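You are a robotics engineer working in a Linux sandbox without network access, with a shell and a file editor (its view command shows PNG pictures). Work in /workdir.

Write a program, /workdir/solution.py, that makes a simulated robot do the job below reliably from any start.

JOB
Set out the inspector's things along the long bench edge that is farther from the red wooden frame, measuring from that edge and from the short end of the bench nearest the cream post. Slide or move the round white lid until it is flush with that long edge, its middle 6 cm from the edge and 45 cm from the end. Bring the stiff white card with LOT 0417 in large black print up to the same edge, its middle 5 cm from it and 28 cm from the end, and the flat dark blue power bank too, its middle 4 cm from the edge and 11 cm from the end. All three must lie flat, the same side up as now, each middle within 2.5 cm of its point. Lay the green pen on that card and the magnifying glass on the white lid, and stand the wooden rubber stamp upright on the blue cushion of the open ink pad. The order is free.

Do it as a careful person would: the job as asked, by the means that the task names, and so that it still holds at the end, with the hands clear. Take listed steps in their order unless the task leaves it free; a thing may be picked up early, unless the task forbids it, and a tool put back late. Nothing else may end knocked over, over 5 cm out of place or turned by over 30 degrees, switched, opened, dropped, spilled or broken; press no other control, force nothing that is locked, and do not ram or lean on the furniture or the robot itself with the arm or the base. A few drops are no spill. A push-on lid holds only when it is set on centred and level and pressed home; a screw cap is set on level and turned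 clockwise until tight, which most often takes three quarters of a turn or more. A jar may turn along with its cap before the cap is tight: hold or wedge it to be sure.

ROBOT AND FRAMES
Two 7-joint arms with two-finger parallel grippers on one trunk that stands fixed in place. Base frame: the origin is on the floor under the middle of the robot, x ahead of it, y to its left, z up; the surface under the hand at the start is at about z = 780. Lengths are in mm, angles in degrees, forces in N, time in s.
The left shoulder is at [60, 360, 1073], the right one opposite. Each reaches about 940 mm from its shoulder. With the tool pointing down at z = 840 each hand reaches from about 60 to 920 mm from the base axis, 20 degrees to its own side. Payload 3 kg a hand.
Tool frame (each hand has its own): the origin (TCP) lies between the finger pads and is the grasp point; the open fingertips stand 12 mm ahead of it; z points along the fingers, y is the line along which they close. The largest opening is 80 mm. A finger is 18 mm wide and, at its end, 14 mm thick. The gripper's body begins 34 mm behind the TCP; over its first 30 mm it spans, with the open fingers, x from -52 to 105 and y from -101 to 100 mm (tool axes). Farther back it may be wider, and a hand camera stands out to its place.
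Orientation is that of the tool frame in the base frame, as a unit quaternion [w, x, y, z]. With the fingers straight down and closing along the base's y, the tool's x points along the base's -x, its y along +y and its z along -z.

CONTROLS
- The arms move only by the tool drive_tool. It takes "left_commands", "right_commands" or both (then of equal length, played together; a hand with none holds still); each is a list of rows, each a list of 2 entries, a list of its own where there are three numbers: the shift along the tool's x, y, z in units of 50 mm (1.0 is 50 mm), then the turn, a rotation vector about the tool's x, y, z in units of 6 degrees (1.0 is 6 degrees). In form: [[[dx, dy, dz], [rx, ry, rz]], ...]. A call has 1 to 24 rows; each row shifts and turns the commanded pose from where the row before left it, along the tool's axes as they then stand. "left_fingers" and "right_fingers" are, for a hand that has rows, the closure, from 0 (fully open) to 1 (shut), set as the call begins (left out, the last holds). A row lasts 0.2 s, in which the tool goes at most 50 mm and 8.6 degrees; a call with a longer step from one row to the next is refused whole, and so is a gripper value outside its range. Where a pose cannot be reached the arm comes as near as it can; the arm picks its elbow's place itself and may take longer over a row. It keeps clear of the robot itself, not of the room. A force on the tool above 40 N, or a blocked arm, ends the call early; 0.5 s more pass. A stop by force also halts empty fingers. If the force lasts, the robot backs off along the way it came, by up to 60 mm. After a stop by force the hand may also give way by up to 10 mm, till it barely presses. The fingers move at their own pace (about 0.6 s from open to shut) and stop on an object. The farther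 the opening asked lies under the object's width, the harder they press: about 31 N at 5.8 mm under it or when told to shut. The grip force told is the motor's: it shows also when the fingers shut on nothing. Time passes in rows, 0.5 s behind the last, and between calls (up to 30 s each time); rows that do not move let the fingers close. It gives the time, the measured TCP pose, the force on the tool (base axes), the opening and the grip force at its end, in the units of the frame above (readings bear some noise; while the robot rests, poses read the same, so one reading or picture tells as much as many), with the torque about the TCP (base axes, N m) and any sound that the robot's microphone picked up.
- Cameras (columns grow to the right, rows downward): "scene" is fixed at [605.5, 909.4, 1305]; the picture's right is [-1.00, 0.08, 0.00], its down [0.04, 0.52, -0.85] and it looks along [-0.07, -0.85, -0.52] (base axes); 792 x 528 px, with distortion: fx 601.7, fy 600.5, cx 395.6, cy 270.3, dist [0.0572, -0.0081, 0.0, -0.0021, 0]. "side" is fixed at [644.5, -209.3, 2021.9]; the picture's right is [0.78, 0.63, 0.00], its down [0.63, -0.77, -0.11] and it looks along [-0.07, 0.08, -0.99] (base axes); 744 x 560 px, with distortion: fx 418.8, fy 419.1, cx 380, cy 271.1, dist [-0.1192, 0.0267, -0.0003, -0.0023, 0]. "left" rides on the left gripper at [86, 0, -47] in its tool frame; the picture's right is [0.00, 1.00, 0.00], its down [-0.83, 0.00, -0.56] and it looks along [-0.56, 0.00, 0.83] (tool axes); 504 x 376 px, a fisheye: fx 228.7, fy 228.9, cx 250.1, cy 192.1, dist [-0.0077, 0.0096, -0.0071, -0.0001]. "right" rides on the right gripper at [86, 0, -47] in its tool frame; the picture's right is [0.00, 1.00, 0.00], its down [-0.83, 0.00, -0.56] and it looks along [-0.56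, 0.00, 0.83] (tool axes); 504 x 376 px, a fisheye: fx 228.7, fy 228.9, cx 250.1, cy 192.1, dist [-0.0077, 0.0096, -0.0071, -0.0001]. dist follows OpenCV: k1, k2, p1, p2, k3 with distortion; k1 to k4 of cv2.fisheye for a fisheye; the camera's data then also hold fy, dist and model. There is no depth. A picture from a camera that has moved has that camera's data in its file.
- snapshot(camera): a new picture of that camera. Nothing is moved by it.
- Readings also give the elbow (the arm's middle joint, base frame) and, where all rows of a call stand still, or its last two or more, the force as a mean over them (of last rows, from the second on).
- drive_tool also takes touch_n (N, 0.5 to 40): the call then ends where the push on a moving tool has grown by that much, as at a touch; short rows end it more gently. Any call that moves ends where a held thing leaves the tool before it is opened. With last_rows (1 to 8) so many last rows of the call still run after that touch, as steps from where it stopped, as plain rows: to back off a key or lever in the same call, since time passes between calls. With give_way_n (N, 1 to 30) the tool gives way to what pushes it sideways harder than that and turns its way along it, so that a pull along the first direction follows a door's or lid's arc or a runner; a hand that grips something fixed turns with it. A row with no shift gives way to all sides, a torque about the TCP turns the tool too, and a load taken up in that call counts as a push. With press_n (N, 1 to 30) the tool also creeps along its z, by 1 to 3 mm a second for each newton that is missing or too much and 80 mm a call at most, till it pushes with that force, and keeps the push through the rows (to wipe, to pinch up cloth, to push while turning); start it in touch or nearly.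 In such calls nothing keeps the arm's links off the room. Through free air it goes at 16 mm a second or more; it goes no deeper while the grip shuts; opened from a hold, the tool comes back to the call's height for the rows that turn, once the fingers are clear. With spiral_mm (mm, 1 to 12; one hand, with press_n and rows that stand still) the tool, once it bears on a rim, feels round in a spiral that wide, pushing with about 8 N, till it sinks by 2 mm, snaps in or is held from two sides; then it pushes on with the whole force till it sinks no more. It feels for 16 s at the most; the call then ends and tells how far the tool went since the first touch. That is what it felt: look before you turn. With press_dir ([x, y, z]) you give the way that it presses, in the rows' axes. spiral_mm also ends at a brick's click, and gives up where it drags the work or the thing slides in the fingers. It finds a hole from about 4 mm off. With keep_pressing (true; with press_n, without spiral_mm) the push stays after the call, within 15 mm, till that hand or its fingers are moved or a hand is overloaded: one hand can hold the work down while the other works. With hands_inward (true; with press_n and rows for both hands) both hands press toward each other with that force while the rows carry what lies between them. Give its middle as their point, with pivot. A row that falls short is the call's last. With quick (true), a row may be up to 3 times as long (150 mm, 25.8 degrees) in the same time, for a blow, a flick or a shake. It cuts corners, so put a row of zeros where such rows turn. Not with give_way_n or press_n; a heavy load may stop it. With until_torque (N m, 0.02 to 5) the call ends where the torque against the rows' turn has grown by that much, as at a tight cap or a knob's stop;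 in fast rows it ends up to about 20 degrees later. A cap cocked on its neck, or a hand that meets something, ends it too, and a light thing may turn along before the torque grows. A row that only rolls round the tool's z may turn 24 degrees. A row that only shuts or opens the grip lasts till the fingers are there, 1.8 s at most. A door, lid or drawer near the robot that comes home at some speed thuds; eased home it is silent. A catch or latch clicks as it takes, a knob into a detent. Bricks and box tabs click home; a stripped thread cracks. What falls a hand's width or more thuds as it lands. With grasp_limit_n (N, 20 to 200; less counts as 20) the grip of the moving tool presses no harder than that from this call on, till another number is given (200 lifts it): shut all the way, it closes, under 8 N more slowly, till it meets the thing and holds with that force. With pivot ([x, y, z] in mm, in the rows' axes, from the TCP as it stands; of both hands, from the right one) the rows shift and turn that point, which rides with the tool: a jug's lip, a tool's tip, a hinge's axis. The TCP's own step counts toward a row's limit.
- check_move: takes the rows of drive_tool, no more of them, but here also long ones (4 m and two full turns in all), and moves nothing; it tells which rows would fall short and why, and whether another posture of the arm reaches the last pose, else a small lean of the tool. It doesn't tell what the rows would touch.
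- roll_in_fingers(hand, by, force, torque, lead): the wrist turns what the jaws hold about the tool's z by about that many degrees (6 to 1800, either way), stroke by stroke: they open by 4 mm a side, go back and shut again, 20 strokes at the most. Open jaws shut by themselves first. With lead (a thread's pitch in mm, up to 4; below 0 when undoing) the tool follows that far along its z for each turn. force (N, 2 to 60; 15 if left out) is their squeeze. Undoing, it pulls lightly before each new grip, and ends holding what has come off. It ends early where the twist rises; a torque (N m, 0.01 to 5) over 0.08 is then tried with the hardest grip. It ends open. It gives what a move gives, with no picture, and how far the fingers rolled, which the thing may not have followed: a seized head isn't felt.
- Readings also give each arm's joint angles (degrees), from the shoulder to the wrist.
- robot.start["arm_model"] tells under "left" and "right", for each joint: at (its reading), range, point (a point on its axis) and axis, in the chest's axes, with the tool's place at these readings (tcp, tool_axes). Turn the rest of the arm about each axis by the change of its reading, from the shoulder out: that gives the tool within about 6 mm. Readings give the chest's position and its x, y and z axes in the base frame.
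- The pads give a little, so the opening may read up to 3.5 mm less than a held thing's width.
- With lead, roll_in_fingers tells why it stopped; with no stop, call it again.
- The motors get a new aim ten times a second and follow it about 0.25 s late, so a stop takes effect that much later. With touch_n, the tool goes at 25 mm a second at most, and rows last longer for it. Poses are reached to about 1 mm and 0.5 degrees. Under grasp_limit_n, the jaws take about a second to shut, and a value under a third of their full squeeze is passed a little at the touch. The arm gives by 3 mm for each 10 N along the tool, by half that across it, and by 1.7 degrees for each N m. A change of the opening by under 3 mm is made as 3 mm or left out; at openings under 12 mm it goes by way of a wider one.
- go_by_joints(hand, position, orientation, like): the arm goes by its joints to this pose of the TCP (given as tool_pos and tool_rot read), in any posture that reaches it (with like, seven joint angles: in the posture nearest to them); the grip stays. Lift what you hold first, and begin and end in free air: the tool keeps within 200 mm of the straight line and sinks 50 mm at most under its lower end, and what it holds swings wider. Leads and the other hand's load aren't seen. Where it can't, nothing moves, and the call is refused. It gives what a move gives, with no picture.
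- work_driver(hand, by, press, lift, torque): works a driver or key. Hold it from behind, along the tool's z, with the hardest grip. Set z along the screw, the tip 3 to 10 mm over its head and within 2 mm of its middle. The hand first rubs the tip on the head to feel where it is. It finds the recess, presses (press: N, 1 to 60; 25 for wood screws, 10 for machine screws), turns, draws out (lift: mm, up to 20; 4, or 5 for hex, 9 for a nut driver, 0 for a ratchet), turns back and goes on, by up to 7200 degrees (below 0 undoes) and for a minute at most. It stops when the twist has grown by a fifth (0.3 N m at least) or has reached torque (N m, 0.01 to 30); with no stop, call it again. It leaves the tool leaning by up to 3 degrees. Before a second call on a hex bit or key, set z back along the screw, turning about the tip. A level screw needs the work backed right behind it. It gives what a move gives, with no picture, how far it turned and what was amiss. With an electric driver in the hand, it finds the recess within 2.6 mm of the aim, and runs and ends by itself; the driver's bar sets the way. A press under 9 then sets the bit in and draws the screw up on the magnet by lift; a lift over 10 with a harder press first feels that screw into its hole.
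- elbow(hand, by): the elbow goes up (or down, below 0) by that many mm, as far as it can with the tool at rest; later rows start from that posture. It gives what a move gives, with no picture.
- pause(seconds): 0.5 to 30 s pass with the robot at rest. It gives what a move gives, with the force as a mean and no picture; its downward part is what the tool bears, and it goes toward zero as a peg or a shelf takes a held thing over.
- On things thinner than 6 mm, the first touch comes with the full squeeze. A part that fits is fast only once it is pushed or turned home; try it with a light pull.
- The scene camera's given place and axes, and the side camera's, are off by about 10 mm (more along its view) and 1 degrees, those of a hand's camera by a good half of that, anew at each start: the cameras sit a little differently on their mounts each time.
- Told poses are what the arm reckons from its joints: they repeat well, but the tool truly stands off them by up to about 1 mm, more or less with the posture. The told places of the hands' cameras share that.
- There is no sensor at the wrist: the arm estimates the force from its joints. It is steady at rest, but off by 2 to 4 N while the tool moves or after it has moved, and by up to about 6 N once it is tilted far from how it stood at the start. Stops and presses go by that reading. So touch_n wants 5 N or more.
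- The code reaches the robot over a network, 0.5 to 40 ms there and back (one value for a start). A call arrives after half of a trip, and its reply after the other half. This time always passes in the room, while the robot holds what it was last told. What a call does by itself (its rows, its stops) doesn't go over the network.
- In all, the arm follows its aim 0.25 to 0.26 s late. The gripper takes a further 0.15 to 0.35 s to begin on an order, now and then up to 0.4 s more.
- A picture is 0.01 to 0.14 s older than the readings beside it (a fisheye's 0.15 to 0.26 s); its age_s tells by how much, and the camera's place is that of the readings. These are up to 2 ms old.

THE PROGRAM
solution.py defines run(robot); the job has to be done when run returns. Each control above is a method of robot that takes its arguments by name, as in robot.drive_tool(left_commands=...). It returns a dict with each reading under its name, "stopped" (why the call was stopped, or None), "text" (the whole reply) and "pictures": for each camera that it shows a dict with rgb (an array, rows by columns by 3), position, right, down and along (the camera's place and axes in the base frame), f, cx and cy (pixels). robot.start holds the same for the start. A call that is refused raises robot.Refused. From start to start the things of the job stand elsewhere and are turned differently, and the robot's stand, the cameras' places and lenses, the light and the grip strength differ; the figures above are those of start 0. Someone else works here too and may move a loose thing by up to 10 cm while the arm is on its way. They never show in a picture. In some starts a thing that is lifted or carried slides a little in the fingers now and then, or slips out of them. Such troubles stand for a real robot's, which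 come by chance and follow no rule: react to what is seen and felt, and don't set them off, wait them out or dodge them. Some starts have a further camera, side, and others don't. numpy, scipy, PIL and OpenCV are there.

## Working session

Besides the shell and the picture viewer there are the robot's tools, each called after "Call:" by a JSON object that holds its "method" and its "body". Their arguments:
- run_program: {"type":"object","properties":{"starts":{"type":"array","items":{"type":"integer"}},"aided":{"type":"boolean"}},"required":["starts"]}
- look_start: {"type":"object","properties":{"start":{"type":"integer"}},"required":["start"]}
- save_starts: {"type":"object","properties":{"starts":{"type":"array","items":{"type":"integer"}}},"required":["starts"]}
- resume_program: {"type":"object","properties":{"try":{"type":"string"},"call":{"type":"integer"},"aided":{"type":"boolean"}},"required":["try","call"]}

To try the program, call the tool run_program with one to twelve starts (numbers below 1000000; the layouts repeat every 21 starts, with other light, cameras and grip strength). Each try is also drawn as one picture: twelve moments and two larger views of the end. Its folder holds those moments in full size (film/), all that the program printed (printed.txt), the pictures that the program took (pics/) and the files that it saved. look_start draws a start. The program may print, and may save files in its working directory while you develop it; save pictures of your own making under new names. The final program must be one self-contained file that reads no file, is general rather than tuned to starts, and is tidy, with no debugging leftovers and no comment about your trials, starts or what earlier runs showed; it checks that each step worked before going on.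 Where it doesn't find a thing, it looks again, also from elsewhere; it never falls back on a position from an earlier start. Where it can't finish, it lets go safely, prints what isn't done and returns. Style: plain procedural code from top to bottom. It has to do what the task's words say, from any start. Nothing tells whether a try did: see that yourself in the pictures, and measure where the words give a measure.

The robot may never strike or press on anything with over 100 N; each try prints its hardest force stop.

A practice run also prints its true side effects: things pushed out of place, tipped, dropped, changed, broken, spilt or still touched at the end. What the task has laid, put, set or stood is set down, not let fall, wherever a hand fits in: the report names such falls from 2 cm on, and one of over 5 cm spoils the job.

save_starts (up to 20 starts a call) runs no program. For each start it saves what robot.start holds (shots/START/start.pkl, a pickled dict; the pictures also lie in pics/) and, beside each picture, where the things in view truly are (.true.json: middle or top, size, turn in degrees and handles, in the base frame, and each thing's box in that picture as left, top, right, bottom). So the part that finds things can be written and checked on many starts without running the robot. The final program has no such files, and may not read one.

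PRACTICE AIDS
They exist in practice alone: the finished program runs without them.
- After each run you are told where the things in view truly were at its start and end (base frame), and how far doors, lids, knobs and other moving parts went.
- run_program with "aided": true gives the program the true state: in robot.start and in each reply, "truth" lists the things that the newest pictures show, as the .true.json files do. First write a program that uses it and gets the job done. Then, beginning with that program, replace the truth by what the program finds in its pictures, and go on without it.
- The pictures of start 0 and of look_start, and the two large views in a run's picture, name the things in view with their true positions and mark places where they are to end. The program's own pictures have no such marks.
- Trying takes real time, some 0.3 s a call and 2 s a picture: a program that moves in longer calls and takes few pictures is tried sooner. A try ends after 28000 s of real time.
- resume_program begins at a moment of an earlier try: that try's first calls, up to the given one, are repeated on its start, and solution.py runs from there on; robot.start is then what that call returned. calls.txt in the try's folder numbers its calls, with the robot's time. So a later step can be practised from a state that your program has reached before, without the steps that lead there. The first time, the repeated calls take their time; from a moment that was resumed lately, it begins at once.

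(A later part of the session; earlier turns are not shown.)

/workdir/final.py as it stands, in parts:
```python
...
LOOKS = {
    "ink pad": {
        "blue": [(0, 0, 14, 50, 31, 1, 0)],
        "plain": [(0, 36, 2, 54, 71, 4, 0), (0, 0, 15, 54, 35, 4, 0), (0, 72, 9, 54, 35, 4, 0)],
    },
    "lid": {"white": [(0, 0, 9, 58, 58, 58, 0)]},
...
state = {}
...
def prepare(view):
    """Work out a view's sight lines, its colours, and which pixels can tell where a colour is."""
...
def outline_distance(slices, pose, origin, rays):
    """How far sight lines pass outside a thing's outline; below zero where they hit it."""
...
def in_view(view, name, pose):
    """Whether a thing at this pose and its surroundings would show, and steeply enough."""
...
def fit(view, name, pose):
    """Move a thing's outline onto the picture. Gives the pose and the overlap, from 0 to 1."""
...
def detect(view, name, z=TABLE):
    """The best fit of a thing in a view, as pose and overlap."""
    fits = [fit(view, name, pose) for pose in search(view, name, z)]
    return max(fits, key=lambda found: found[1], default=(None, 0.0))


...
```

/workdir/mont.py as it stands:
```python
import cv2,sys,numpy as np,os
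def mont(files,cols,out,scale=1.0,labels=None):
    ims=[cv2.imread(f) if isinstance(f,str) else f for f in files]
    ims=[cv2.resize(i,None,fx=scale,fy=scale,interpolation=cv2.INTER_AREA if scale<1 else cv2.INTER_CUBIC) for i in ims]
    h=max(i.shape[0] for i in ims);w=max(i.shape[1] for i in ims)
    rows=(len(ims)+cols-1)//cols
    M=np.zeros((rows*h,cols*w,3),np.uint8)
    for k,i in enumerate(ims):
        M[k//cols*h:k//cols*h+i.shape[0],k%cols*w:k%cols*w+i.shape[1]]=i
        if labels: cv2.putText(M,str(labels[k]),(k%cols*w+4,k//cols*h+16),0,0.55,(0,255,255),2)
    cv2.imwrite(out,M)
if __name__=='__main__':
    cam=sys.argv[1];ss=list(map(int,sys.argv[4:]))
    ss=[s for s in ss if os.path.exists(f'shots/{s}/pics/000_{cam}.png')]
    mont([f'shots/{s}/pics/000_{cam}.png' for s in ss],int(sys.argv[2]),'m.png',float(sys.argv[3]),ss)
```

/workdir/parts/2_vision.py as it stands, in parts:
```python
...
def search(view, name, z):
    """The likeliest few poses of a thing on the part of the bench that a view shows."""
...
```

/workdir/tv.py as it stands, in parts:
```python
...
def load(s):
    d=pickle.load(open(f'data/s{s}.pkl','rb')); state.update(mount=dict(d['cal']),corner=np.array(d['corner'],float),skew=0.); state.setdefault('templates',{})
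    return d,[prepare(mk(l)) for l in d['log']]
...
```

Call:
{"method": "run_program", "body": {"starts": [1,2,3,5,7,9,11,14,16,18,19,12], "aided": true}}

```text
start 1: the program ran to its end; ended at 348 s after 158 calls; force stops 0; side effects: none; picture: runs/013_start1/film.png
truly, at the start (base frame, mm): lid middle [500.0, 90.0, 785.0], turned 90.0 degrees; bare bench strip top [430.0, -120.0, 780.0], turned 90.0 degrees; inspection card middle [406.0, 334.0, 780.0], turned 90.0 degrees; power bank middle [531.0, 325.0, 787.0], turned 90.0 degrees; pen middle [363.0, -109.0, 785.0], turned 60.0 degrees; magnifying glass middle [373.0, -472.0, 789.0], turned -158.0 degrees; rubber stamp middle [495.0, -321.0, 819.0], turned -148.0 degrees; ink pad top [515.0, -70.0, 794.0], turned 170.0 degrees; green-slip bag middle [635.0, -52.0, 895.0], turned 90.0 degrees; steel bowl middle [680.0, -260.0, 809.0], turned 90.0 degrees; rejected pin middle [666.0, -260.0, 788.0], turned 84.0 degrees; rejected pin middle [680.0, -258.0, 788.0], turned -85.0 degrees; rejected pin middle [694.0, -263.0, 788.0], turned 98.0 degrees; blue-slip bag middle [635.0, 112.0, 910.0], turned 90.0 degrees; ink pad middle [509.0, -106.0, 788.0], turned 170.0 degrees; large pin bag middle [725.0, -458.0, 910.0], turned 90.0 degrees
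truly, at the end (base frame, mm): lid middle [361.0, 52.0, 785.0], turned 90.0 degrees; bare bench strip top [430.0, -120.0, 780.0], turned 90.0 degrees; inspection card middle [355.0, 221.0, 780.0], turned 91.0 degrees; power bank middle [340.0, 389.0, 787.0], turned 90.0 degrees; pen middle [357.0, 222.0, 786.0], turned 91.0 degrees; magnifying glass middle [367.0, 61.0, 798.0], turned -119.0 degrees; rubber stamp middle [509.0, -69.0, 833.0], turned 171.0 degrees; ink pad top [515.0, -70.0, 794.0], turned 170.0 degrees; stud bag middle [418.0, -897.0, 880.0], turned 90.0 degrees; collar bag middle [617.0, -698.0, 815.0], turned 90.0 degrees; blue rag middle [629.0, -720.0, 813.0], its own corners [[692.0, -817.0, 783.0], [717.0, -657.0, 781.0], [580.0, -631.0, 796.0], [542.0, -777.0, 782.0]], 68% lying open; white rag middle [689.0, -632.0, 796.0], its own corners [[765.0, -575.0, 781.0], [765.0, -576.0, 783.0], [604.0, -609.0, 815.0], [602.0, -610.0, 807.0]], 39% lying open; large pin bag middle [725.0, -458.0, 910.0], turned 90.0 degrees
All six things are set out.
calls 158 time 348.4 tries [6, 2, 2, 3, 4, 2] searches 1

start 2: the program ran to its end; ended at 362 s after 169 calls; force stops 0; side effects: none; picture: runs/013_start2/film.png
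truly, at the start (base frame, mm): lid middle [750.0, 90.0, 785.0], turned 90.0 degrees; bare bench strip top [680.0, -120.0, 780.0], turned 90.0 degrees; inspection card middle [579.0, 317.0, 780.0], turned 90.0 degrees; power bank middle [666.0, 329.0, 787.0], turned 90.0 degrees; pen middle [701.0, -177.0, 785.0], turned -21.0 degrees; magnifying glass middle [661.0, -404.0, 789.0], turned 19.0 degrees; rubber stamp middle [754.0, -266.0, 819.0], turned 179.0 degrees; ink pad top [786.0, -60.0, 794.0], turned 90.0 degrees; ink pad middle [750.0, -60.0, 788.0], turned 90.0 degrees; green-slip bag middle [885.0, -52.0, 895.0], turned 90.0 degrees; rejected pin middle [916.0, -260.0, 788.0], turned 84.0 degrees; steel bowl middle [930.0, -260.0, 809.0], turned 90.0 degrees; rejected pin middle [930.0, -258.0, 788.0], turned -85.0 degrees; rejected pin middle [944.0, -263.0, 788.0], turned 98.0 degrees
truly, at the end (base frame, mm): lid middle [615.0, 52.0, 785.0], turned 91.0 degrees; bare bench strip top [680.0, -120.0, 780.0], turned 90.0 degrees; inspection card middle [605.0, 226.0, 780.0], turned 91.0 degrees; power bank middle [590.0, 390.0, 787.0], turned 90.0 degrees; pen middle [602.0, 228.0, 785.0], turned -89.0 degrees; magnifying glass middle [609.0, 43.0, 798.0], turned 60.0 degrees; rubber stamp middle [779.0, -53.0, 833.0], turned 95.0 degrees; ink pad top [786.0, -60.0, 794.0], turned 90.0 degrees
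All six things are set out.
calls 169 time 362.3 tries [5, 4, 2, 4, 4, 2] searches 0

start 3: the program ran to its end; ended at 330 s after 141 calls; force stops 0; side effects: none; picture: runs/013_start3/film.png
truly, at the start (base frame, mm): lid middle [600.0, 40.0, 785.0], turned 90.0 degrees; bare bench strip top [530.0, -170.0, 780.0], turned 90.0 degrees; inspection card middle [627.0, 320.0, 780.0], turned 90.0 degrees; power bank middle [542.0, 341.0, 787.0], turned 90.0 degrees; pen middle [555.0, -263.0, 785.0], turned 109.0 degrees; magnifying glass middle [580.0, -529.0, 789.0], turned 148.0 degrees; rubber stamp middle [490.0, -299.0, 819.0], turned -83.0 degrees; ink pad top [636.0, -110.0, 794.0], turned 90.0 degrees; blue-slip bag middle [735.0, 62.0, 910.0], turned 90.0 degrees; black desk fan plug middle [894.0, 205.0, 915.0], turned 90.0 degrees; steel bowl middle [780.0, -310.0, 809.0], turned 90.0 degrees; rejected pin middle [766.0, -310.0, 788.0], turned 84.0 degrees; green-slip bag middle [735.0, -102.0, 895.0], turned 90.0 degrees; rejected pin middle [780.0, -308.0, 788.0], turned -85.0 degrees; large pin bag middle [825.0, -508.0, 910.0], turned 90.0 degrees; rejected pin middle [794.0, -313.0, 788.0], turned 98.0 degrees
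truly, at the end (base frame, mm): lid middle [464.0, -1.0, 785.0], turned 92.0 degrees; bare bench strip top [530.0, -170.0, 780.0], turned 90.0 degrees; inspection card middle [452.0, 166.0, 780.0], turned 90.0 degrees; power bank middle [439.0, 339.0, 787.0], turned 90.0 degrees; pen middle [452.0, 165.0, 786.0], turned 90.0 degrees; magnifying glass middle [468.0, 7.0, 798.0], turned -120.0 degrees; rubber stamp middle [630.0, -117.0, 833.0], turned -87.0 degrees; ink pad top [636.0, -110.0, 794.0], turned 90.0 degrees
truly, parts that move: fan rotor turns from 0 (shut) to 360 (open) degrees: -0 at the start, -0 to -0 on the way, -0 at the end
All six things are set out.
calls 141 time 330.1 tries [4, 2, 4, 2, 2, 2] searches 0

start 5: the program ran to its end; ended at 302 s after 130 calls; force stops 0; side effects: none; picture: runs/013_start5/film.png
truly, at the start (base frame, mm): lid middle [550.0, 40.0, 785.0], turned 90.0 degrees; bare bench strip top [480.0, -170.0, 780.0], turned 90.0 degrees; inspection card middle [448.0, 325.0, 780.0], turned 90.0 degrees; power bank middle [526.0, 385.0, 787.0], turned 90.0 degrees; pen middle [418.0, -210.0, 785.0], turned -177.0 degrees; magnifying glass middle [453.0, -388.0, 789.0], turned 132.0 degrees; rubber stamp middle [607.0, -299.0, 819.0], turned -107.0 degrees; ink pad top [586.0, -110.0, 794.0], turned 90.0 degrees; green-slip bag middle [685.0, -103.0, 895.0], turned 90.0 degrees; steel bowl middle [730.0, -310.0, 809.0], turned 90.0 degrees; ink pad middle [550.0, -110.0, 788.0], turned 90.0 degrees; rejected pin middle [716.0, -310.0, 788.0], turned 84.0 degrees; rejected pin middle [730.0, -308.0, 788.0], turned -85.0 degrees; rejected pin middle [744.0, -313.0, 788.0], turned 98.0 degrees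; black desk fan plug middle [844.0, 205.0, 915.0], turned 90.0 degrees; blue-slip bag middle [685.0, 61.0, 910.0], turned 90.0 degrees
truly, at the end (base frame, mm): lid middle [413.0, -1.0, 785.0], turned 91.0 degrees; bare bench strip top [480.0, -170.0, 780.0], turned 90.0 degrees; inspection card middle [403.0, 158.0, 780.0], turned 90.0 degrees; power bank middle [391.0, 340.0, 787.0], turned 90.0 degrees; pen middle [402.0, 158.0, 786.0], turned 90.0 degrees; magnifying glass middle [407.0, -9.0, 798.0], turned 60.0 degrees; rubber stamp middle [580.0, -117.0, 833.0], turned -89.0 degrees; ink pad top [586.0, -110.0, 794.0], turned 90.0 degrees; stud bag middle [467.0, -947.0, 880.0], turned 90.0 degrees; collar bag middle [667.0, -749.0, 815.0], turned 90.0 degrees
All six things are set out.
calls 130 time 302.3 tries [4, 2, 3, 2, 2, 2] searches 0

start 7: the program ran to its end; ended at 318 s after 141 calls; force stops 0; side effects: none; picture: runs/013_start7/film.png
truly, at the start (base frame, mm): lid middle [550.0, 90.0, 785.0], turned 90.0 degrees; bare bench strip top [480.0, -120.0, 780.0], turned 90.0 degrees; inspection card middle [427.0, 337.0, 780.0], turned 90.0 degrees; power bank middle [574.0, 307.0, 787.0], turned 90.0 degrees; pen middle [402.0, -103.0, 785.0], turned -139.0 degrees; magnifying glass middle [435.0, -369.0, 789.0], turned -124.0 degrees; rubber stamp middle [565.0, -235.0, 819.0], turned -79.0 degrees; ink pad top [537.0, -21.0, 794.0], turned 177.0 degrees; green-slip bag middle [685.0, -53.0, 895.0], turned 90.0 degrees; ink pad middle [535.0, -57.0, 788.0], turned 177.0 degrees; blue-slip bag middle [685.0, 111.0, 910.0], turned 90.0 degrees; steel bowl middle [730.0, -260.0, 809.0], turned 90.0 degrees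; rejected pin middle [716.0, -260.0, 788.0], turned 84.0 degrees; rejected pin middle [730.0, -258.0, 788.0], turned -85.0 degrees; rejected pin middle [744.0, -263.0, 788.0], turned 98.0 degrees; black desk fan plug middle [844.0, 255.0, 915.0], turned 90.0 degrees
truly, at the end (base frame, mm): lid middle [411.0, 52.0, 785.0], turned 91.0 degrees; bare bench strip top [480.0, -120.0, 780.0], turned 90.0 degrees; inspection card middle [400.0, 216.0, 780.0], turned 91.0 degrees; power bank middle [390.0, 390.0, 787.0], turned 90.0 degrees; pen middle [398.0, 216.0, 786.0], turned -89.0 degrees; magnifying glass middle [413.0, 59.0, 798.0], turned -105.0 degrees; rubber stamp middle [536.0, -20.0, 833.0], turned -4.0 degrees; ink pad top [537.0, -21.0, 794.0], turned 177.0 degrees; stud bag middle [467.0, -897.0, 880.0], turned 90.0 degrees; collar bag middle [667.0, -699.0, 815.0], turned 90.0 degrees; blue rag middle [679.0, -721.0, 813.0], its own corners [[742.0, -817.0, 783.0], [767.0, -658.0, 781.0], [630.0, -631.0, 796.0], [592.0, -778.0, 782.0]], 68% lying open
truly, parts that move: fan rotor turns from 0 (shut) to 360 (open) degrees: -0 at the start, -0 to -0 on the way, -0 at the end
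All six things are set out.
calls 141 time 318.2 tries [5, 3, 2, 2, 2, 2] searches 0

start 9: the program ran to its end; ended at 330 s after 151 calls; force stops 0; side effects: none; picture: runs/013_start9/film.png
truly, at the start (base frame, mm): lid middle [550.0, 90.0, 785.0], turned 90.0 degrees; bare bench strip top [480.0, -120.0, 780.0], turned 90.0 degrees; inspection card middle [424.0, 320.0, 780.0], turned 90.0 degrees; power bank middle [607.0, 310.0, 787.0], turned 90.0 degrees; pen middle [390.0, -130.0, 785.0], turned 90.0 degrees; magnifying glass middle [435.0, -508.0, 789.0], turned -51.0 degrees; rubber stamp middle [581.0, -333.0, 819.0], turned 26.0 degrees; ink pad top [507.0, -118.0, 794.0], turned -5.0 degrees; green-slip bag middle [685.0, -52.0, 895.0], turned 90.0 degrees; blue-slip bag middle [685.0, 112.0, 910.0], turned 90.0 degrees; steel bowl middle [730.0, -260.0, 809.0], turned 90.0 degrees; rejected pin middle [716.0, -260.0, 788.0], turned 84.0 degrees; rejected pin middle [730.0, -258.0, 788.0], turned -85.0 degrees; rejected pin middle [744.0, -263.0, 788.0], turned 98.0 degrees; ink pad middle [510.0, -82.0, 788.0], turned -5.0 degrees; large pin bag middle [775.0, -458.0, 910.0], turned 90.0 degrees
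truly, at the end (base frame, mm): lid middle [415.0, 50.0, 785.0], turned 91.0 degrees; bare bench strip top [480.0, -120.0, 780.0], turned 90.0 degrees; inspection card middle [403.0, 206.0, 780.0], turned 91.0 degrees; power bank middle [390.0, 388.0, 787.0], turned 90.0 degrees; pen middle [404.0, 207.0, 786.0], turned 91.0 degrees; magnifying glass middle [416.0, 58.0, 798.0], turned -105.0 degrees; rubber stamp middle [504.0, -116.0, 833.0], turned -3.0 degrees; ink pad top [507.0, -118.0, 794.0], turned -5.0 degrees; stud bag middle [468.0, -897.0, 880.0], turned 90.0 degrees; collar bag middle [667.0, -698.0, 815.0], turned 90.0 degrees; blue rag middle [679.0, -720.0, 813.0], its own corners [[742.0, -817.0, 783.0], [767.0, -657.0, 781.0], [630.0, -631.0, 796.0], [592.0, -777.0, 782.0]], 68% lying open
truly, parts that move: fan rotor turns from 0 (shut) to 360 (open) degrees: -0 at the start, -0 to -0 on the way, -0 at the end
All six things are set out.
calls 151 time 329.6 tries [6, 4, 2, 2, 2, 2] searches 0

start 11: the program ran to its end; ended at 337 s after 153 calls; force stops 0; side effects: none; picture: runs/013_start11/film.png
truly, at the start (base frame, mm): lid middle [550.0, 90.0, 785.0], turned 90.0 degrees; bare bench strip top [480.0, -120.0, 780.0], turned 90.0 degrees; inspection card middle [408.0, 389.0, 780.0], turned 90.0 degrees; power bank middle [540.0, 429.0, 787.0], turned 90.0 degrees; pen middle [363.0, -121.0, 785.0], turned -89.0 degrees; magnifying glass middle [466.0, -241.0, 789.0], turned -92.0 degrees; rubber stamp middle [615.0, -347.0, 819.0], turned -81.0 degrees; ink pad top [490.0, -42.0, 794.0], turned -94.0 degrees; green-slip bag middle [685.0, -52.0, 895.0], turned 90.0 degrees; ink pad middle [526.0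, -45.0, 788.0], turned -94.0 degrees; steel bowl middle [730.0, -260.0, 809.0], turned 90.0 degrees; rejected pin middle [716.0, -260.0, 788.0], turned 84.0 degrees; rejected pin middle [730.0, -258.0, 788.0], turned -85.0 degrees; blue-slip bag middle [685.0, 112.0, 910.0], turned 90.0 degrees; rejected pin middle [744.0, -263.0, 788.0], turned 98.0 degrees; black desk fan plug middle [844.0, 255.0, 915.0], turned 90.0 degrees
truly, at the end (base frame, mm): lid middle [413.0, 64.0, 785.0], turned 91.0 degrees; bare bench strip top [480.0, -120.0, 780.0], turned 90.0 degrees; inspection card middle [401.0, 220.0, 780.0], turned 92.0 degrees; power bank middle [390.0, 390.0, 787.0], turned 90.0 degrees; pen middle [400.0, 223.0, 786.0], turned -89.0 degrees; magnifying glass middle [416.0, 71.0, 798.0], turned -120.0 degrees; rubber stamp middle [492.0, -42.0, 833.0], turned -95.0 degrees; ink pad top [490.0, -42.0, 794.0], turned -94.0 degrees; stud bag middle [468.0, -897.0, 880.0], turned 90.0 degrees; collar bag middle [667.0, -698.0, 815.0], turned 90.0 degrees; blue rag middle [679.0, -720.0, 813.0], its own corners [[742.0, -817.0, 783.0], [767.0, -657.0, 781.0], [630.0, -631.0, 796.0], [592.0, -777.0, 782.0]], 68% lying open
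All six things are set out.
calls 153 time 337.1 tries [7, 2, 3, 2, 2, 2] searches 0

start 14: the program ran to its end; ended at 333 s after 143 calls; force stops 0; side effects: none; picture: runs/013_start14/film.png
truly, at the start (base frame, mm): lid middle [550.0, 90.0, 785.0], turned 90.0 degrees; bare bench strip top [480.0, -120.0, 780.0], turned 90.0 degrees; inspection card middle [432.0, 288.0, 780.0], turned 90.0 degrees; power bank middle [602.0, 365.0, 787.0], turned 90.0 degrees; pen middle [359.0, -223.0, 785.0], turned -90.0 degrees; magnifying glass middle [439.0, -364.0, 789.0], turned -82.0 degrees; rubber stamp middle [578.0, -248.0, 819.0], turned 109.0 degrees; ink pad top [484.0, -93.0, 794.0], turned -117.0 degrees; green-slip bag middle [685.0, -52.0, 895.0], turned 90.0 degrees; ink pad middle [516.0, -110.0, 788.0], turned -117.0 degrees; steel bowl middle [730.0, -260.0, 809.0], turned 90.0 degrees; rejected pin middle [716.0, -260.0, 788.0], turned 84.0 degrees; rejected pin middle [730.0, -258.0, 788.0], turned -85.0 degrees; rejected pin middle [744.0, -263.0, 788.0], turned 98.0 degrees; blue-slip bag middle [685.0, 112.0, 910.0], turned 90.0 degrees; large pin bag middle [775.0, -458.0, 910.0], turned 90.0 degrees
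truly, at the end (base frame, mm): lid middle [412.0, 48.0, 785.0], turned 91.0 degrees; bare bench strip top [480.0, -120.0, 780.0], turned 90.0 degrees; inspection card middle [404.0, 220.0, 780.0], turned 90.0 degrees; power bank middle [390.0, 388.0, 787.0], turned 90.0 degrees; pen middle [403.0, 220.0, 786.0], turned -70.0 degrees; magnifying glass middle [410.0, 58.0, 798.0], turned -75.0 degrees; rubber stamp middle [486.0, -95.0, 833.0], turned 66.0 degrees; ink pad top [484.0, -93.0, 794.0], turned -117.0 degrees; stud bag middle [468.0, -897.0, 880.0], turned 90.0 degrees; collar bag middle [667.0, -698.0, 815.0], turned 90.0 degrees; blue rag middle [679.0, -720.0, 813.0], its own corners [[742.0, -817.0, 783.0], [767.0, -657.0, 781.0], [630.0, -631.0, 796.0], [592.0, -777.0, 782.0]], 68% lying open
truly, parts that move: fan rotor turns from 0 (shut) to 360 (open) degrees: -0 at the start, -0 to -0 on the way, -0 at the end
All six things are set out.
calls 143 time 332.6 tries [5, 2, 2, 4, 2, 2] searches 1

start 16: the program ran to its end; ended at 356 s after 157 calls; force stops 0; side effects: none; picture: runs/013_start16/film.png
truly, at the start (base frame, mm): lid middle [600.0, 90.0, 785.0], turned 90.0 degrees; bare bench strip top [530.0, -120.0, 780.0], turned 90.0 degrees; inspection card middle [661.0, 356.0, 780.0], turned 90.0 degrees; power bank middle [525.0, 405.0, 787.0], turned 90.0 degrees; pen middle [501.0, -173.0, 785.0], turned -12.0 degrees; magnifying glass middle [530.0, -529.0, 789.0], turned 138.0 degrees; rubber stamp middle [494.0, -289.0, 819.0], turned 39.0 degrees; ink pad top [636.0, -60.0, 794.0], turned 90.0 degrees; green-slip bag middle [735.0, -52.0, 895.0], turned 90.0 degrees; ink pad middle [600.0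, -60.0, 788.0], turned 90.0 degrees; steel bowl middle [780.0, -260.0, 809.0], turned 90.0 degrees; rejected pin middle [766.0, -260.0, 788.0], turned 84.0 degrees; rejected pin middle [780.0, -258.0, 788.0], turned -85.0 degrees; rejected pin middle [794.0, -263.0, 788.0], turned 98.0 degrees; blue-slip bag middle [735.0, 112.0, 910.0], turned 90.0 degrees; black desk fan plug middle [894.0, 255.0, 915.0], turned 90.0 degrees
truly, at the end (base frame, mm): lid middle [461.0, 49.0, 785.0], turned 92.0 degrees; bare bench strip top [530.0, -120.0, 780.0], turned 90.0 degrees; inspection card middle [450.0, 217.0, 780.0], turned 91.0 degrees; power bank middle [439.0, 388.0, 787.0], turned 90.0 degrees; pen middle [451.0, 218.0, 786.0], turned 90.0 degrees; magnifying glass middle [458.0, 39.0, 798.0], turned 75.0 degrees; rubber stamp middle [635.0, -65.0, 833.0], turned 91.0 degrees; ink pad top [636.0, -60.0, 794.0], turned 90.0 degrees; stud bag middle [518.0, -897.0, 880.0], turned 90.0 degrees
truly, parts that move: fan rotor turns from 0 (shut) to 360 (open) degrees: -0 at the start, -0 to -0 on the way, -0 at the end
All six things are set out.
calls 157 time 355.9 tries [5, 2, 5, 2, 2, 2] searches 1

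start 18: the program ran to its end; ended at 401 s after 186 calls; force stops 0; side effects: none; picture: runs/013_start18/film.png
truly, at the start (base frame, mm): lid middle [550.0, 90.0, 785.0], turned 90.0 degrees; bare bench strip top [480.0, -120.0, 780.0], turned 90.0 degrees; inspection card middle [407.0, 376.0, 780.0], turned 90.0 degrees; power bank middle [556.0, 233.0, 787.0], turned 90.0 degrees; pen middle [417.0, -160.0, 785.0], turned -158.0 degrees; magnifying glass middle [530.0, -302.0, 789.0], turned -174.0 degrees; rubber stamp middle [420.0, -59.0, 819.0], turned 170.0 degrees; ink pad top [586.0, -60.0, 794.0], turned 90.0 degrees; green-slip bag middle [685.0, -53.0, 895.0], turned 90.0 degrees; ink pad middle [550.0, -60.0, 788.0], turned 90.0 degrees; steel bowl middle [730.0, -260.0, 809.0], turned 90.0 degrees; rejected pin middle [716.0, -260.0, 788.0], turned 84.0 degrees; rejected pin middle [730.0, -258.0, 788.0], turned -85.0 degrees; rejected pin middle [744.0, -263.0, 788.0], turned 98.0 degrees; blue-slip bag middle [685.0, 111.0, 910.0], turned 90.0 degrees; large pin bag middle [774.0, -459.0, 910.0], turned 90.0 degrees
truly, at the end (base frame, mm): lid middle [407.0, 50.0, 785.0], turned 91.0 degrees; bare bench strip top [480.0, -120.0, 780.0], turned 90.0 degrees; inspection card middle [399.0, 218.0, 780.0], turned 91.0 degrees; power bank middle [391.0, 400.0, 787.0], turned 90.0 degrees; pen middle [400.0, 218.0, 786.0], turned -89.0 degrees; magnifying glass middle [416.0, 56.0, 798.0], turned -135.0 degrees; rubber stamp middle [582.0, -59.0, 833.0], turned 90.0 degrees; ink pad top [586.0, -60.0, 794.0], turned 90.0 degrees; stud bag middle [467.0, -897.0, 880.0], turned 90.0 degrees; collar bag middle [667.0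, -699.0, 815.0], turned 90.0 degrees; blue rag middle [679.0, -721.0, 813.0], its own corners [[742.0, -817.0, 783.0], [767.0, -658.0, 781.0], [630.0, -631.0, 796.0], [592.0, -778.0, 782.0]], 68% lying open
truly, parts that move: fan rotor turns from 0 (shut) to 360 (open) degrees: -0 at the start, -0 to -0 on the way, -0 at the end
All six things are set out.
calls 186 time 401.3 tries [5, 2, 4, 2, 2, 6] searches 0

start 19: the program ran to its end; ended at 333 s after 147 calls; force stops 0; side effects: none; picture: runs/013_start19/film.png
truly, at the start (base frame, mm): lid middle [750.0, 90.0, 785.0], turned 90.0 degrees; bare bench strip top [680.0, -120.0, 780.0], turned 90.0 degrees; inspection card middle [610.0, 325.0, 780.0], turned 90.0 degrees; power bank middle [777.0, 252.0, 787.0], turned 90.0 degrees; pen middle [747.0, -162.0, 785.0], turned 12.0 degrees; magnifying glass middle [635.0, -382.0, 789.0], turned 145.0 degrees; rubber stamp middle [630.0, -136.0, 819.0], turned 94.0 degrees; ink pad top [786.0, -60.0, 794.0], turned 90.0 degrees; ink pad middle [750.0, -60.0, 788.0], turned 90.0 degrees; green-slip bag middle [885.0, -52.0, 895.0], turned 90.0 degrees; rejected pin middle [916.0, -260.0, 788.0], turned 84.0 degrees; steel bowl middle [930.0, -260.0, 809.0], turned 90.0 degrees; rejected pin middle [930.0, -258.0, 788.0], turned -85.0 degrees; rejected pin middle [944.0, -263.0, 788.0], turned 98.0 degrees; blue-slip bag middle [885.0, 112.0, 910.0], turned 90.0 degrees; large pin bag middle [975.0, -458.0, 910.0], turned 90.0 degrees
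truly, at the end (base frame, mm): lid middle [612.0, 51.0, 785.0], turned 91.0 degrees; bare bench strip top [680.0, -120.0, 780.0], turned 90.0 degrees; inspection card middle [603.0, 220.0, 780.0], turned 91.0 degrees; power bank middle [591.0, 389.0, 787.0], turned 90.0 degrees; pen middle [605.0, 218.0, 786.0], turned 91.0 degrees; magnifying glass middle [614.0, 57.0, 798.0], turned -120.0 degrees; rubber stamp middle [783.0, -68.0, 833.0], turned 87.0 degrees; ink pad top [786.0, -60.0, 794.0], turned 90.0 degrees
truly, parts that move: fan rotor turns from 0 (shut) to 360 (open) degrees: -0 at the start, -0 to -0 on the way, -0 at the end
All six things are set out.
calls 147 time 333.2 tries [6, 2, 4, 2, 2, 2] searches 0

start 12: the program ran to its end; ended at 303 s after 137 calls; force stops 0; side effects: none; picture: runs/013_start12/film.png
truly, at the start (base frame, mm): lid middle [600.0, 140.0, 785.0], turned 90.0 degrees; bare bench strip top [530.0, -70.0, 780.0], turned 90.0 degrees; inspection card middle [480.0, 402.0, 780.0], turned 90.0 degrees; power bank middle [641.0, 378.0, 787.0], turned 90.0 degrees; pen middle [440.0, -80.0, 785.0], turned 90.0 degrees; magnifying glass middle [534.0, -397.0, 789.0], turned 43.0 degrees; rubber stamp middle [590.0, -123.0, 819.0], turned 25.0 degrees; ink pad top [617.0, -5.0, 794.0], turned 101.0 degrees; ink pad middle [581.0, -12.0, 788.0], turned 101.0 degrees; green-slip bag middle [735.0, -3.0, 895.0], turned 90.0 degrees; blue-slip bag middle [735.0, 161.0, 910.0], turned 90.0 degrees; rejected pin middle [766.0, -210.0, 788.0], turned 84.0 degrees; steel bowl middle [780.0, -210.0, 809.0], turned 90.0 degrees; rejected pin middle [780.0, -208.0, 788.0], turned -85.0 degrees; rejected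 pin middle [794.0, -213.0, 788.0], turned 98.0 degrees
truly, at the end (base frame, mm): lid middle [463.0, 100.0, 785.0], turned 91.0 degrees; bare bench strip top [530.0, -70.0, 780.0], turned 90.0 degrees; inspection card middle [451.0, 265.0, 780.0], turned 91.0 degrees; power bank middle [440.0, 444.0, 787.0], turned 90.0 degrees; pen middle [451.0, 266.0, 786.0], turned 91.0 degrees; magnifying glass middle [457.0, 92.0, 798.0], turned 60.0 degrees; rubber stamp middle [616.0, -3.0, 833.0], turned 102.0 degrees; ink pad top [617.0, -5.0, 794.0], turned 101.0 degrees; stud bag middle [517.0, -847.0, 880.0], turned 90.0 degrees
truly, parts that move: fan rotor turns from 0 (shut) to 360 (open) degrees: -0 at the start, -0 to -0 on the way, -0 at the end
All six things are set out.
calls 137 time 302.8 tries [5, 2, 4, 2, 2, 2] searches 1
```

```bash
cd /workdir && python3 ev.py 013
```

```text
013_start1 OK calls 158 time 348.4 tries [6, 2, 2, 3, 4, 2] searches 1 | miss:pad 107:magnifier:SLIP 117:magnifier:SLIP
013_start2 OK calls 169 time 362.3 tries [5, 4, 2, 4, 4, 2] searches 0 | TILT pen 15.0 TILT pen 15.0 TILT pen 18.0 143:pen:SLIP TILT pen 14.0 TILT pen 14.0 TILT pen 14.0 TILT pen 14.0 TILT pen 14.0 TILT pen 18.0
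013_start3 OK calls 141 time 330.1 tries [4, 2, 4, 2, 2, 2] searches 0 | 
013_start5 OK calls 130 time 302.3 tries [4, 2, 3, 2, 2, 2] searches 0 | look#4 err power bank 10
013_start7 OK calls 141 time 318.2 tries [5, 3, 2, 2, 2, 2] searches 0 | 73:power:SLIP
013_start9 OK calls 151 time 329.6 tries [6, 4, 2, 2, 2, 2] searches 0 | 81:power:SLIP
013_start11 OK calls 153 time 337.1 tries [7, 2, 3, 2, 2, 2] searches 0 | 
013_start12 OK calls 137 time 302.8 tries [5, 2, 4, 2, 2, 2] searches 1 | miss:bank
013_start14 OK calls 143 time 332.6 tries [5, 2, 2, 4, 2, 2] searches 1 | look#9 err stamp 6 miss:pen look#10 err stamp 7
013_start16 OK calls 157 time 355.9 tries [5, 2, 5, 2, 2, 2] searches 1 | TILT pen 11.0 TILT pen 12.0 miss:pad look#17 err stamp 10
013_start18 OK calls 186 time 401.3 tries [5, 2, 4, 2, 2, 6] searches 0 | 162:stamp:early
013_start19 OK calls 147 time 333.2 tries [6, 2, 4, 2, 2, 2] searches 0 | 
```

```bash
cd /workdir && cat > seg.py <<'E'
"""python3 seg.py run start pattern [n]: log of steps whose PLAN matches"""
import sys,re
on=False; out=[]
for l in open(f'runs/{sys.argv[1]}_start{sys.argv[2]}/dev.txt').read().splitlines():
    if l.startswith('PLAN'): on=bool(re.search(sys.argv[3],l))
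    if on and not (re.match(r'    \d+ t',l) and not re.search('TOUCH|STOP|touch|_fingers.: 1',l)): out.append(re.sub(r' +',' ',l).replace('[ ','[').replace(' ]',']')[:175])
print('\n'.join(out[:int(sys.argv[4]) if len(sys.argv)>4 else 99]))
E
python3 seg.py 013 2 'PLAN pen'; echo; python3 seg.py 013 18 'PLAN stamp'; echo; grep -n -B1 -A2 "pad MISSING" runs/013_start1/dev.txt runs/013_start16/dev.txt | cut -c1-200 | head -20
```

```text
PLAN pen right m15.0 c17.9 from [137.4 669.2] [15.1 -20.5 -8.] to [51.1 288.7] [15.9 80.7 -8.] spot [53.6 273.9] 81 ('route', [[35.0, 669.0], [35.0, 289.0]], 53) 0.4s
 look#17 pen [154.4 675.6] z0 y339 e[3.4 0.5]
PLAN pen right m15.0 c16.0 from [140.4 670.3] [15.1 -20.7 -8.] to [51.1 288.7] [15.9 80.7 -8.] spot [53.6 273.9] 81 ('route', [[35.0, 670.0], [35.0, 289.0]], 53) 0.4s
 139 t306 r n6 {'touch_n': 9} [690.5 -171.2 803.9] F [-0.6 -0.6 1.1] gap 35.9 q7 35.2 
 140 t308 r n6 {'touch_n': 5} [690.5 -170.9 794.9] F [-1.5 -1.5 -0.2] gap 35.9 q7 35.1 
 TRUE pen [701. -177. 785. -21. 0.] -> [700. -176. 786. -21. 15.]
 141 t309 r n3 {'right_fingers': 1.0} [690.6 -171.2 795.6] F [-1.5 -0.8 -0.5] gap 8.9 q7 35.1 
 TRUE pen [700. -176. 786. -21. 15.] -> [699. -176. 822. -21. 15.]
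 TRUE pen [699. -176. 822. -21. 15.] -> [649. -176. 785. -21. 18.]
 143 t312 r n24 [609.4 -171.6 833.1] F [0.6 -0.7 -2.4] gap 0.0 q7 39.4 STOP stopped in row 5 (right hand): the held thing left the tool; the commanded pose is now the measured
 look#18 pen [101.5 675.1] z0 y339 e[2.5 0.]
PLAN pen left m19.9 c13.9 from [101.5 675.1] [15.9 -21.1 -15.] to [53.6 273.9] [16.7 -89.3 -15.] spot [53.6 273.9] 271 ('route', [], 54) 0.4s
 look#19 pen [101. 676.1] z0 y339 e[2. -1.]
PLAN pen left m19.6 c11.9 from [101. 676.1] [15.9 -20.6 -15.] to [53.6 273.9] [16.7 -89.3 -15.] spot [53.6 273.9] 271 ('route', [], 54) 0.4s
 152 t332 l n6 {'touch_n': 9} [651.6 -177.8 803.5] F [0.8 -0.3 -0.1] gap 35.9 q7 30.5 
 153 t334 l n6 {'touch_n': 5} [650.6 -176.8 795.2] F [1. 1.3 0.1] gap 35.9 q7 30.2 
 TRUE pen [649. -176. 785. -21. 18.] -> [648. -177. 785. -21. 14.]
 154 t335 l n3 {'left_fingers': 1.0} [650.8 -176.6 795.3] F [1.6 0.8 0.2] gap 8.9 q7 30.2 
 TRUE pen [648. -177. 785. -21. 14.] -> [649. -178. 824. -21. 14.]
 TRUE pen [649. -178. 824. -21. 14.] -> [603. 227. 822. -90. 14.]
 TRUE pen [603. 227. 822. -90. 14.] -> [602. 228. 795. -89. 14.]
 157 t343 l n2 {'touch_n': 9} [603.5 225.7 804.8] F [0.8 0.1 -2.1] gap 8.9 q7 -73.0 
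 TRUE pen [602. 228. 795. -89. 14.] -> [602. 228. 785. -89. 14.]
 158 t346 l n10 {'touch_n': 5} [603.4 226. 795.8] F [1.1 0.3 -0.7] gap 8.9 q7 -72.8 TOUCH 
 TRUE pen [602. 228. 785. -89. 14.] -> [602. 228. 785. -89. 18.]
 look#20 card [53.1 273.4] z0 y91 e[-2.1 -0.4]; pen [51.4 274.1] z1 y271 e[-0.7 -3.1]

PLAN stamp right m7.5 c37.5 from [69.4 559.7] [59.7 51.3 -25.] to [229.7 558.7] [73.7 -30.4 -25.] spot [229.7 558.7] 90 ('route', [], 90) 0.5s
 look#15 stamp [68.3 561.1] z0 y170 e[-1.5 -2.]
PLAN stamp right m7.5 c36.1 from [68.3 561.1] [59.7 50.3 -25.] to [229.7 558.7] [73.7 -30.4 -25.] spot [229.7 558.7] 90 ('route', [], 90) 0.4s
 117 t276 r n3 {'touch_n': 9} [418.3 -60.5 847.3] F [0.1 -2.1 0.8] gap 56.0 q7 -120.7 
 118 t278 r n6 {'touch_n': 5} [419.2 -61.1 840.1] F [-0.9 -0.8 1.] gap 56.0 q7 -122.5 
 119 t279 r n3 {'right_fingers': 1.0} [419.3 -61.1 840.1] F [-1.1 -1.4 1.] gap 29.7 q7 -122.6 
 TRUE stamp [421. -60. 819. 170. 1.] -> [420. -59. 849. 170. 1.]
 TRUE stamp [420. -59. 849. 170. 1.] -> [547. -61. 848. 107. 1.]
 TRUE stamp [547. -61. 848. 107. 1.] -> [420. -60. 848. 170. 1.]
 TRUE stamp [420. -60. 848. 170. 1.] -> [420. -60. 827. 170. 1.]
 123 t288 r n2 {'touch_n': 9} [418.4 -61.4 848.4] F [-0.8 -0.5 0.4] gap 29.5 q7 -147.8 
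 TRUE stamp [420. -60. 827. 170. 1.] -> [421. -59. 819. 170. 0.]
 124 t290 r n10 {'touch_n': 5} [419. -60.8 840.3] F [0.3 0.8 1.4] gap 29.5 q7 -147.2 TOUCH 
 look#16 stamp [69.1 561.5] z0 y170 e[-1.7 -2.3]
PLAN stamp right m7.5 c36.1 from [69.1 561.5] [59.7 50.1 -25.] to [229.7 558.7] [73.7 -30.4 -25.] spot [229.7 558.7] 90 ('route', [], 90) 0.5s
 130 t300 r n3 {'touch_n': 9} [419.5 -61.6 848.1] F [-0.4 -2.4 0.3] gap 55.6 q7 -139.6 
 131 t301 r n6 {'touch_n': 5} [419.7 -61.3 839.3] F [-1.1 -2.7 2.3] gap 55.6 q7 -139.5 
 132 t303 r n3 {'right_fingers': 1.0} [419.6 -61.2 839.3] F [-1.1 -2.7 2.4] gap 29.9 q7 -139.5 
 TRUE stamp [421. -60. 819. 170. 0.] -> [420. -60. 849. 170. 0.]
 TRUE stamp [420. -60. 849. 170. 0.] -> [546. -60. 848. 108. 1.]
 TRUE stamp [546. -60. 848. 108. 1.] -> [422. -61. 850. 170. 0.]
 TRUE stamp [422. -61. 850. 170. 0.] -> [420. -60. 828. 171. 0.]
 136 t312 r n2 {'touch_n': 9} [418.8 -61.5 848.1] F [-0.4 -1. 0.] gap 29.9 q7 -145.4 
 TRUE stamp [420. -60. 828. 171. 0.] -> [421. -60. 819. 170. 0.]
 137 t314 r n9 {'touch_n': 5} [419.2 -61.3 839.6] F [-0.7 -0.8 1.5] gap 29.9 q7 -144.9 TOUCH 
 look#17 stamp [69.6 562.] z0 y169 e[-1.2 -1.8]
PLAN stamp right m7.5 c36.0 from [69.6 562.] [59.7 49.2 -25.] to [229.7 558.7] [73.7 -30.4 -25.] spot [229.7 558.7] 90 ('route', [], 90) 0.7s
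 143 t323 r n3 {'touch_n': 9} [419.8 -62. 847.5] F [0.8 -1.6 0.1] gap 56.0 q7 -138.4 
 144 t325 r n6 {'touch_n': 5} [420.1 -61.9 839.6] F [1. -0.4 1.4] gap 56.0 q7 -138.8 
 145 t326 r n3 {'right_fingers': 1.0} [420. -61.9 839.7] F [1. -0.5 1.3] gap 29.9 q7 -138.8 
 TRUE stamp [421. -61. 819. 170. 0.] -> [421. -60. 849. 170. 0.]
 TRUE stamp [421. -60. 849. 170. 0.] -> [546. -60. 848. 108. 1.]
 TRUE stamp [546. -60. 848. 108. 1.] -> [422. -61. 849. 170. 0.]
 TRUE stamp [422. -61. 849. 170. 0.] -> [421. -61. 827. 170. 0.]
 149 t335 r n2 {'touch_n': 9} [419.4 -61.9 848.] F [0.9 -1.4 2.5] gap 29.9 q7 -143.6 
 TRUE stamp [421. -61. 827. 170. 0.] -> [422. -61. 819. 170. 0.]
 150 t337 r n9 {'touch_n': 5} [420.4 -61.3 839.9] F [0.5 -0.8 3.7] gap 29.9 q7 -143.6 TOUCH 
 look#18 stamp [69.5 562.3] z0 y170 e[-2.3 -1.2]
PLAN stamp right m7.5 c36.0 from [69.5 562.3] [59.7 50. -25.] to [229.7 558.7] [73.7 -30.4 -25.] spot [229.7 558.7] 90 ('route', [], 90) 0.4s
 156 t346 r n3 {'touch_n': 9} [419.4 -62.6 847.7] F [-0.4 -1. 0.8] gap 55.8 q7 -137.7 
 157 t348 r n6 {'touch_n': 5} [419.8 -61.9 840.] F [-1.5 -1.1 0.6] gap 55.8 q7 -138.0 
 158 t350 r n3 {'right_fingers': 1.0} [419.9 -61.9 839.9] F [-1.2 -1.5 0.2] gap 29.9 q7 -137.9 
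 TRUE stamp [422. -61. 820. 170. 0.] -> [422. -61. 850. 170. 0.]
 TRUE stamp [422. -61. 850. 170. 0.] -> [547. -60. 836. 104. 1.]
 TRUE stamp [547. -60. 836. 104. 1.] -> [421. -60. 837. 167. 0.]
 TRUE stamp [421. -60. 837. 167. 0.] -> [421. -61. 819. 167. 0.]
 162 t358 r n2 {'touch_n': 9} [420. -62.5 852.3] F [0.3 0.5 1.4] gap 29.5 q7 -144.5 TOUCH 
 look#19 stamp [70. 562.5] z0 y167 e[-0.8 -1.4]
PLAN stamp right m7.5 c36.1 from [70. 562.5] [59.7 46.9 -25.] to [229.7 558.7] [73.7 -30.4 -25.] spot [229.7 558.7] 90 ('route', [], 90) 0.4s
 168 t367 r n3 {'touch_n': 9} [420.2 -62.8 847.] F [1.8 -0.9 0.9] gap 56.5 q7 -134.3 
 169 t369 r n5 {'touch_n': 5} [419.7 -62.3 839.7] F [1.1 -1.7 2.5] gap 56.5 q7 -134.7 
 170 t370 r n3 {'right_fingers': 1.0} [419.7 -62.2 839.7] F [1. -1.8 2.5] gap 29.9 q7 -134.7 
 TRUE stamp [421. -61. 819. 167. 0.] -> [422. -61. 849. 167. 0.]
 TRUE stamp [422. -61. 849. 167. 0.] -> [582. -60. 850. 90. 0.]
 TRUE stamp [582. -60. 850. 90. 0.] -> [582. -59. 841. 90. 0.]
 173 t377 r n1 {'touch_n': 9} [579.9 -57.9 861.3] F [1.9 -2.7 -0.4] gap 29.7 q7 38.5 
 TRUE stamp [582. -59. 841. 90. 0.] -> [582. -59. 833. 90. 0.]
 174 t379 r n18 {'touch_n': 5} [579.8 -58.1 853.1] F [1.8 -1.1 -0.3] gap 29.7 q7 38.7 TOUCH 
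 look#20 ink pad [233.1 560.3] z0 y90 e[-2.6 -0.4]; stamp [229.5 559.3] z14 y91 e[-2.3 -0.3]

runs/013_start1/dev.txt-36-    39 t110 l n3  [383.7  55.6 905.3] F [-0.7 -1.8  0.8] gap 0.0 q7 43.0  
runs/013_start1/dev.txt:37:  look#2 ink pad MISSING; lid [ 94.  445.4] z0 y0 e[-0.5 -1.2]
runs/013_start1/dev.txt-38-    41 t114 l n16  [ 327.6  580.7 1047.7] F [0.1 0.2 0.3] gap 0.0 q7 -27.0  
runs/013_start1/dev.txt-39-    42 t118 r n15 {'right_fingers': 0} [ 409.1  -70.5 1009.5] F [-0.1 -1.2 -0.3] gap 80.2 q7 35.6  
--
runs/013_start16/dev.txt-186-    145 t335 r n3  [632.  -66.  905.5] F [ 1.1  0.4 -0.1] gap 56.1 q7 18.9  
runs/013_start16/dev.txt:187:  look#17 ink pad MISSING; stamp [242.9 557.8] z0 y91 e[7.3 6.1]
runs/013_start16/dev.txt-188-    147 t341 r n24  [ 329.3 -578.5 1052.1] F [-0.3  1.1  0.2] gap 56.1 q7 -35.2  
runs/013_start16/dev.txt-189-    148 t342 r n1  [ 329.5 -578.5 1051.8] F [-0.3  1.3 -0.4] gap 56.1 q7 -35.2  
```

```bash
cd /workdir && cat > rv.py <<'E'
"""python3 rv.py run,start,look,name ...   replays a look"""
import os; os.environ['OMP_NUM_THREADS']='1'
import sys,pickle,copy
from final import *
from mont import mont
np.set_printoptions(suppress=True,precision=1)
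_c={}
def getview(run,s,i):
    if (run,s) not in _c: _c.clear(); _c[run,s]=pickle.load(open(f'runs/{run}_start{s}/dev.pkl','rb'))
    d=_c[run,s]; T=state.get('templates',{}); state.update(copy.deepcopy(d['state'])); state['templates']=T
    e=d['views'][int(i)]; state['things']={n:p.copy() for n,p in e['before'].items()}
    return prepare(dict(e['view'])),e
def overlay(v,n,p,im,col):
    for sl in LOOKS[n].values():
        m=(outline_distance(sl,p,v['origin'],v['rays'])<0).astype(np.uint8); im[(cv2.dilate(m,np.ones((3,3)))-m)>0]=col
if __name__=='__main__':
    out=[];lab=[]
    for a in sys.argv[1:]:
        run,s,i,n=a.split(','); n=[k for k in LOOKS if n in k][0]; v,e=getview(run,s,i)
        im=v['picture']['rgb'][...,::-1].copy(); im[~v['open']]//=2; k=state['things'].get(n); t=a
        if k is not None:
            p,sc=fit(v,n,k); overlay(v,n,k,im,(0,255,255)); overlay(v,n,p,im,(255,0,255)); t+=f' loc {sc:.2f} iv{int(in_view(v,n,k))}'
        p,sc=detect(v,n); t+=f' det {sc:.2f}'
        if p is not None and sc>0: overlay(v,n,p,im,(0,0,255))
        out.append(im); lab.append(t)
    mont(out,min(4,len(out)),'m.png',0.9,lab)
E
grep -h "MISSING" runs/013_start{1,12,14,16}/dev.txt | cut -c1-150; python3 rv.py 013,1,2,ink 013,16,17,ink 013,12,$(grep -m1 MISSING runs/013_start12/dev.txt | sed 's/ *look#\([0-9]*\).*/\1/'),bank 013,14,$(grep -m1 MISSING runs/013_start14/dev.txt | sed 's/ *look#\([0-9]*\).*/\1/'),pen 013,14,9,stamp 013,5,4,bank 013,2,20,pen 013,1,18,mag
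```

```text
  look#2 ink pad MISSING; lid [ 94.  445.4] z0 y0 e[-0.5 -1.2]
  look#0 lid [199.2 410. ] z0 y0 e[-1.  -0.7]; power bank MISSING
  look#10 stamp [221.7 742. ] z0 y108 e[-5.   4.9]; pen MISSING
  look#17 ink pad MISSING; stamp [242.9 557.8] z0 y91 e[7.3 6.1]
```

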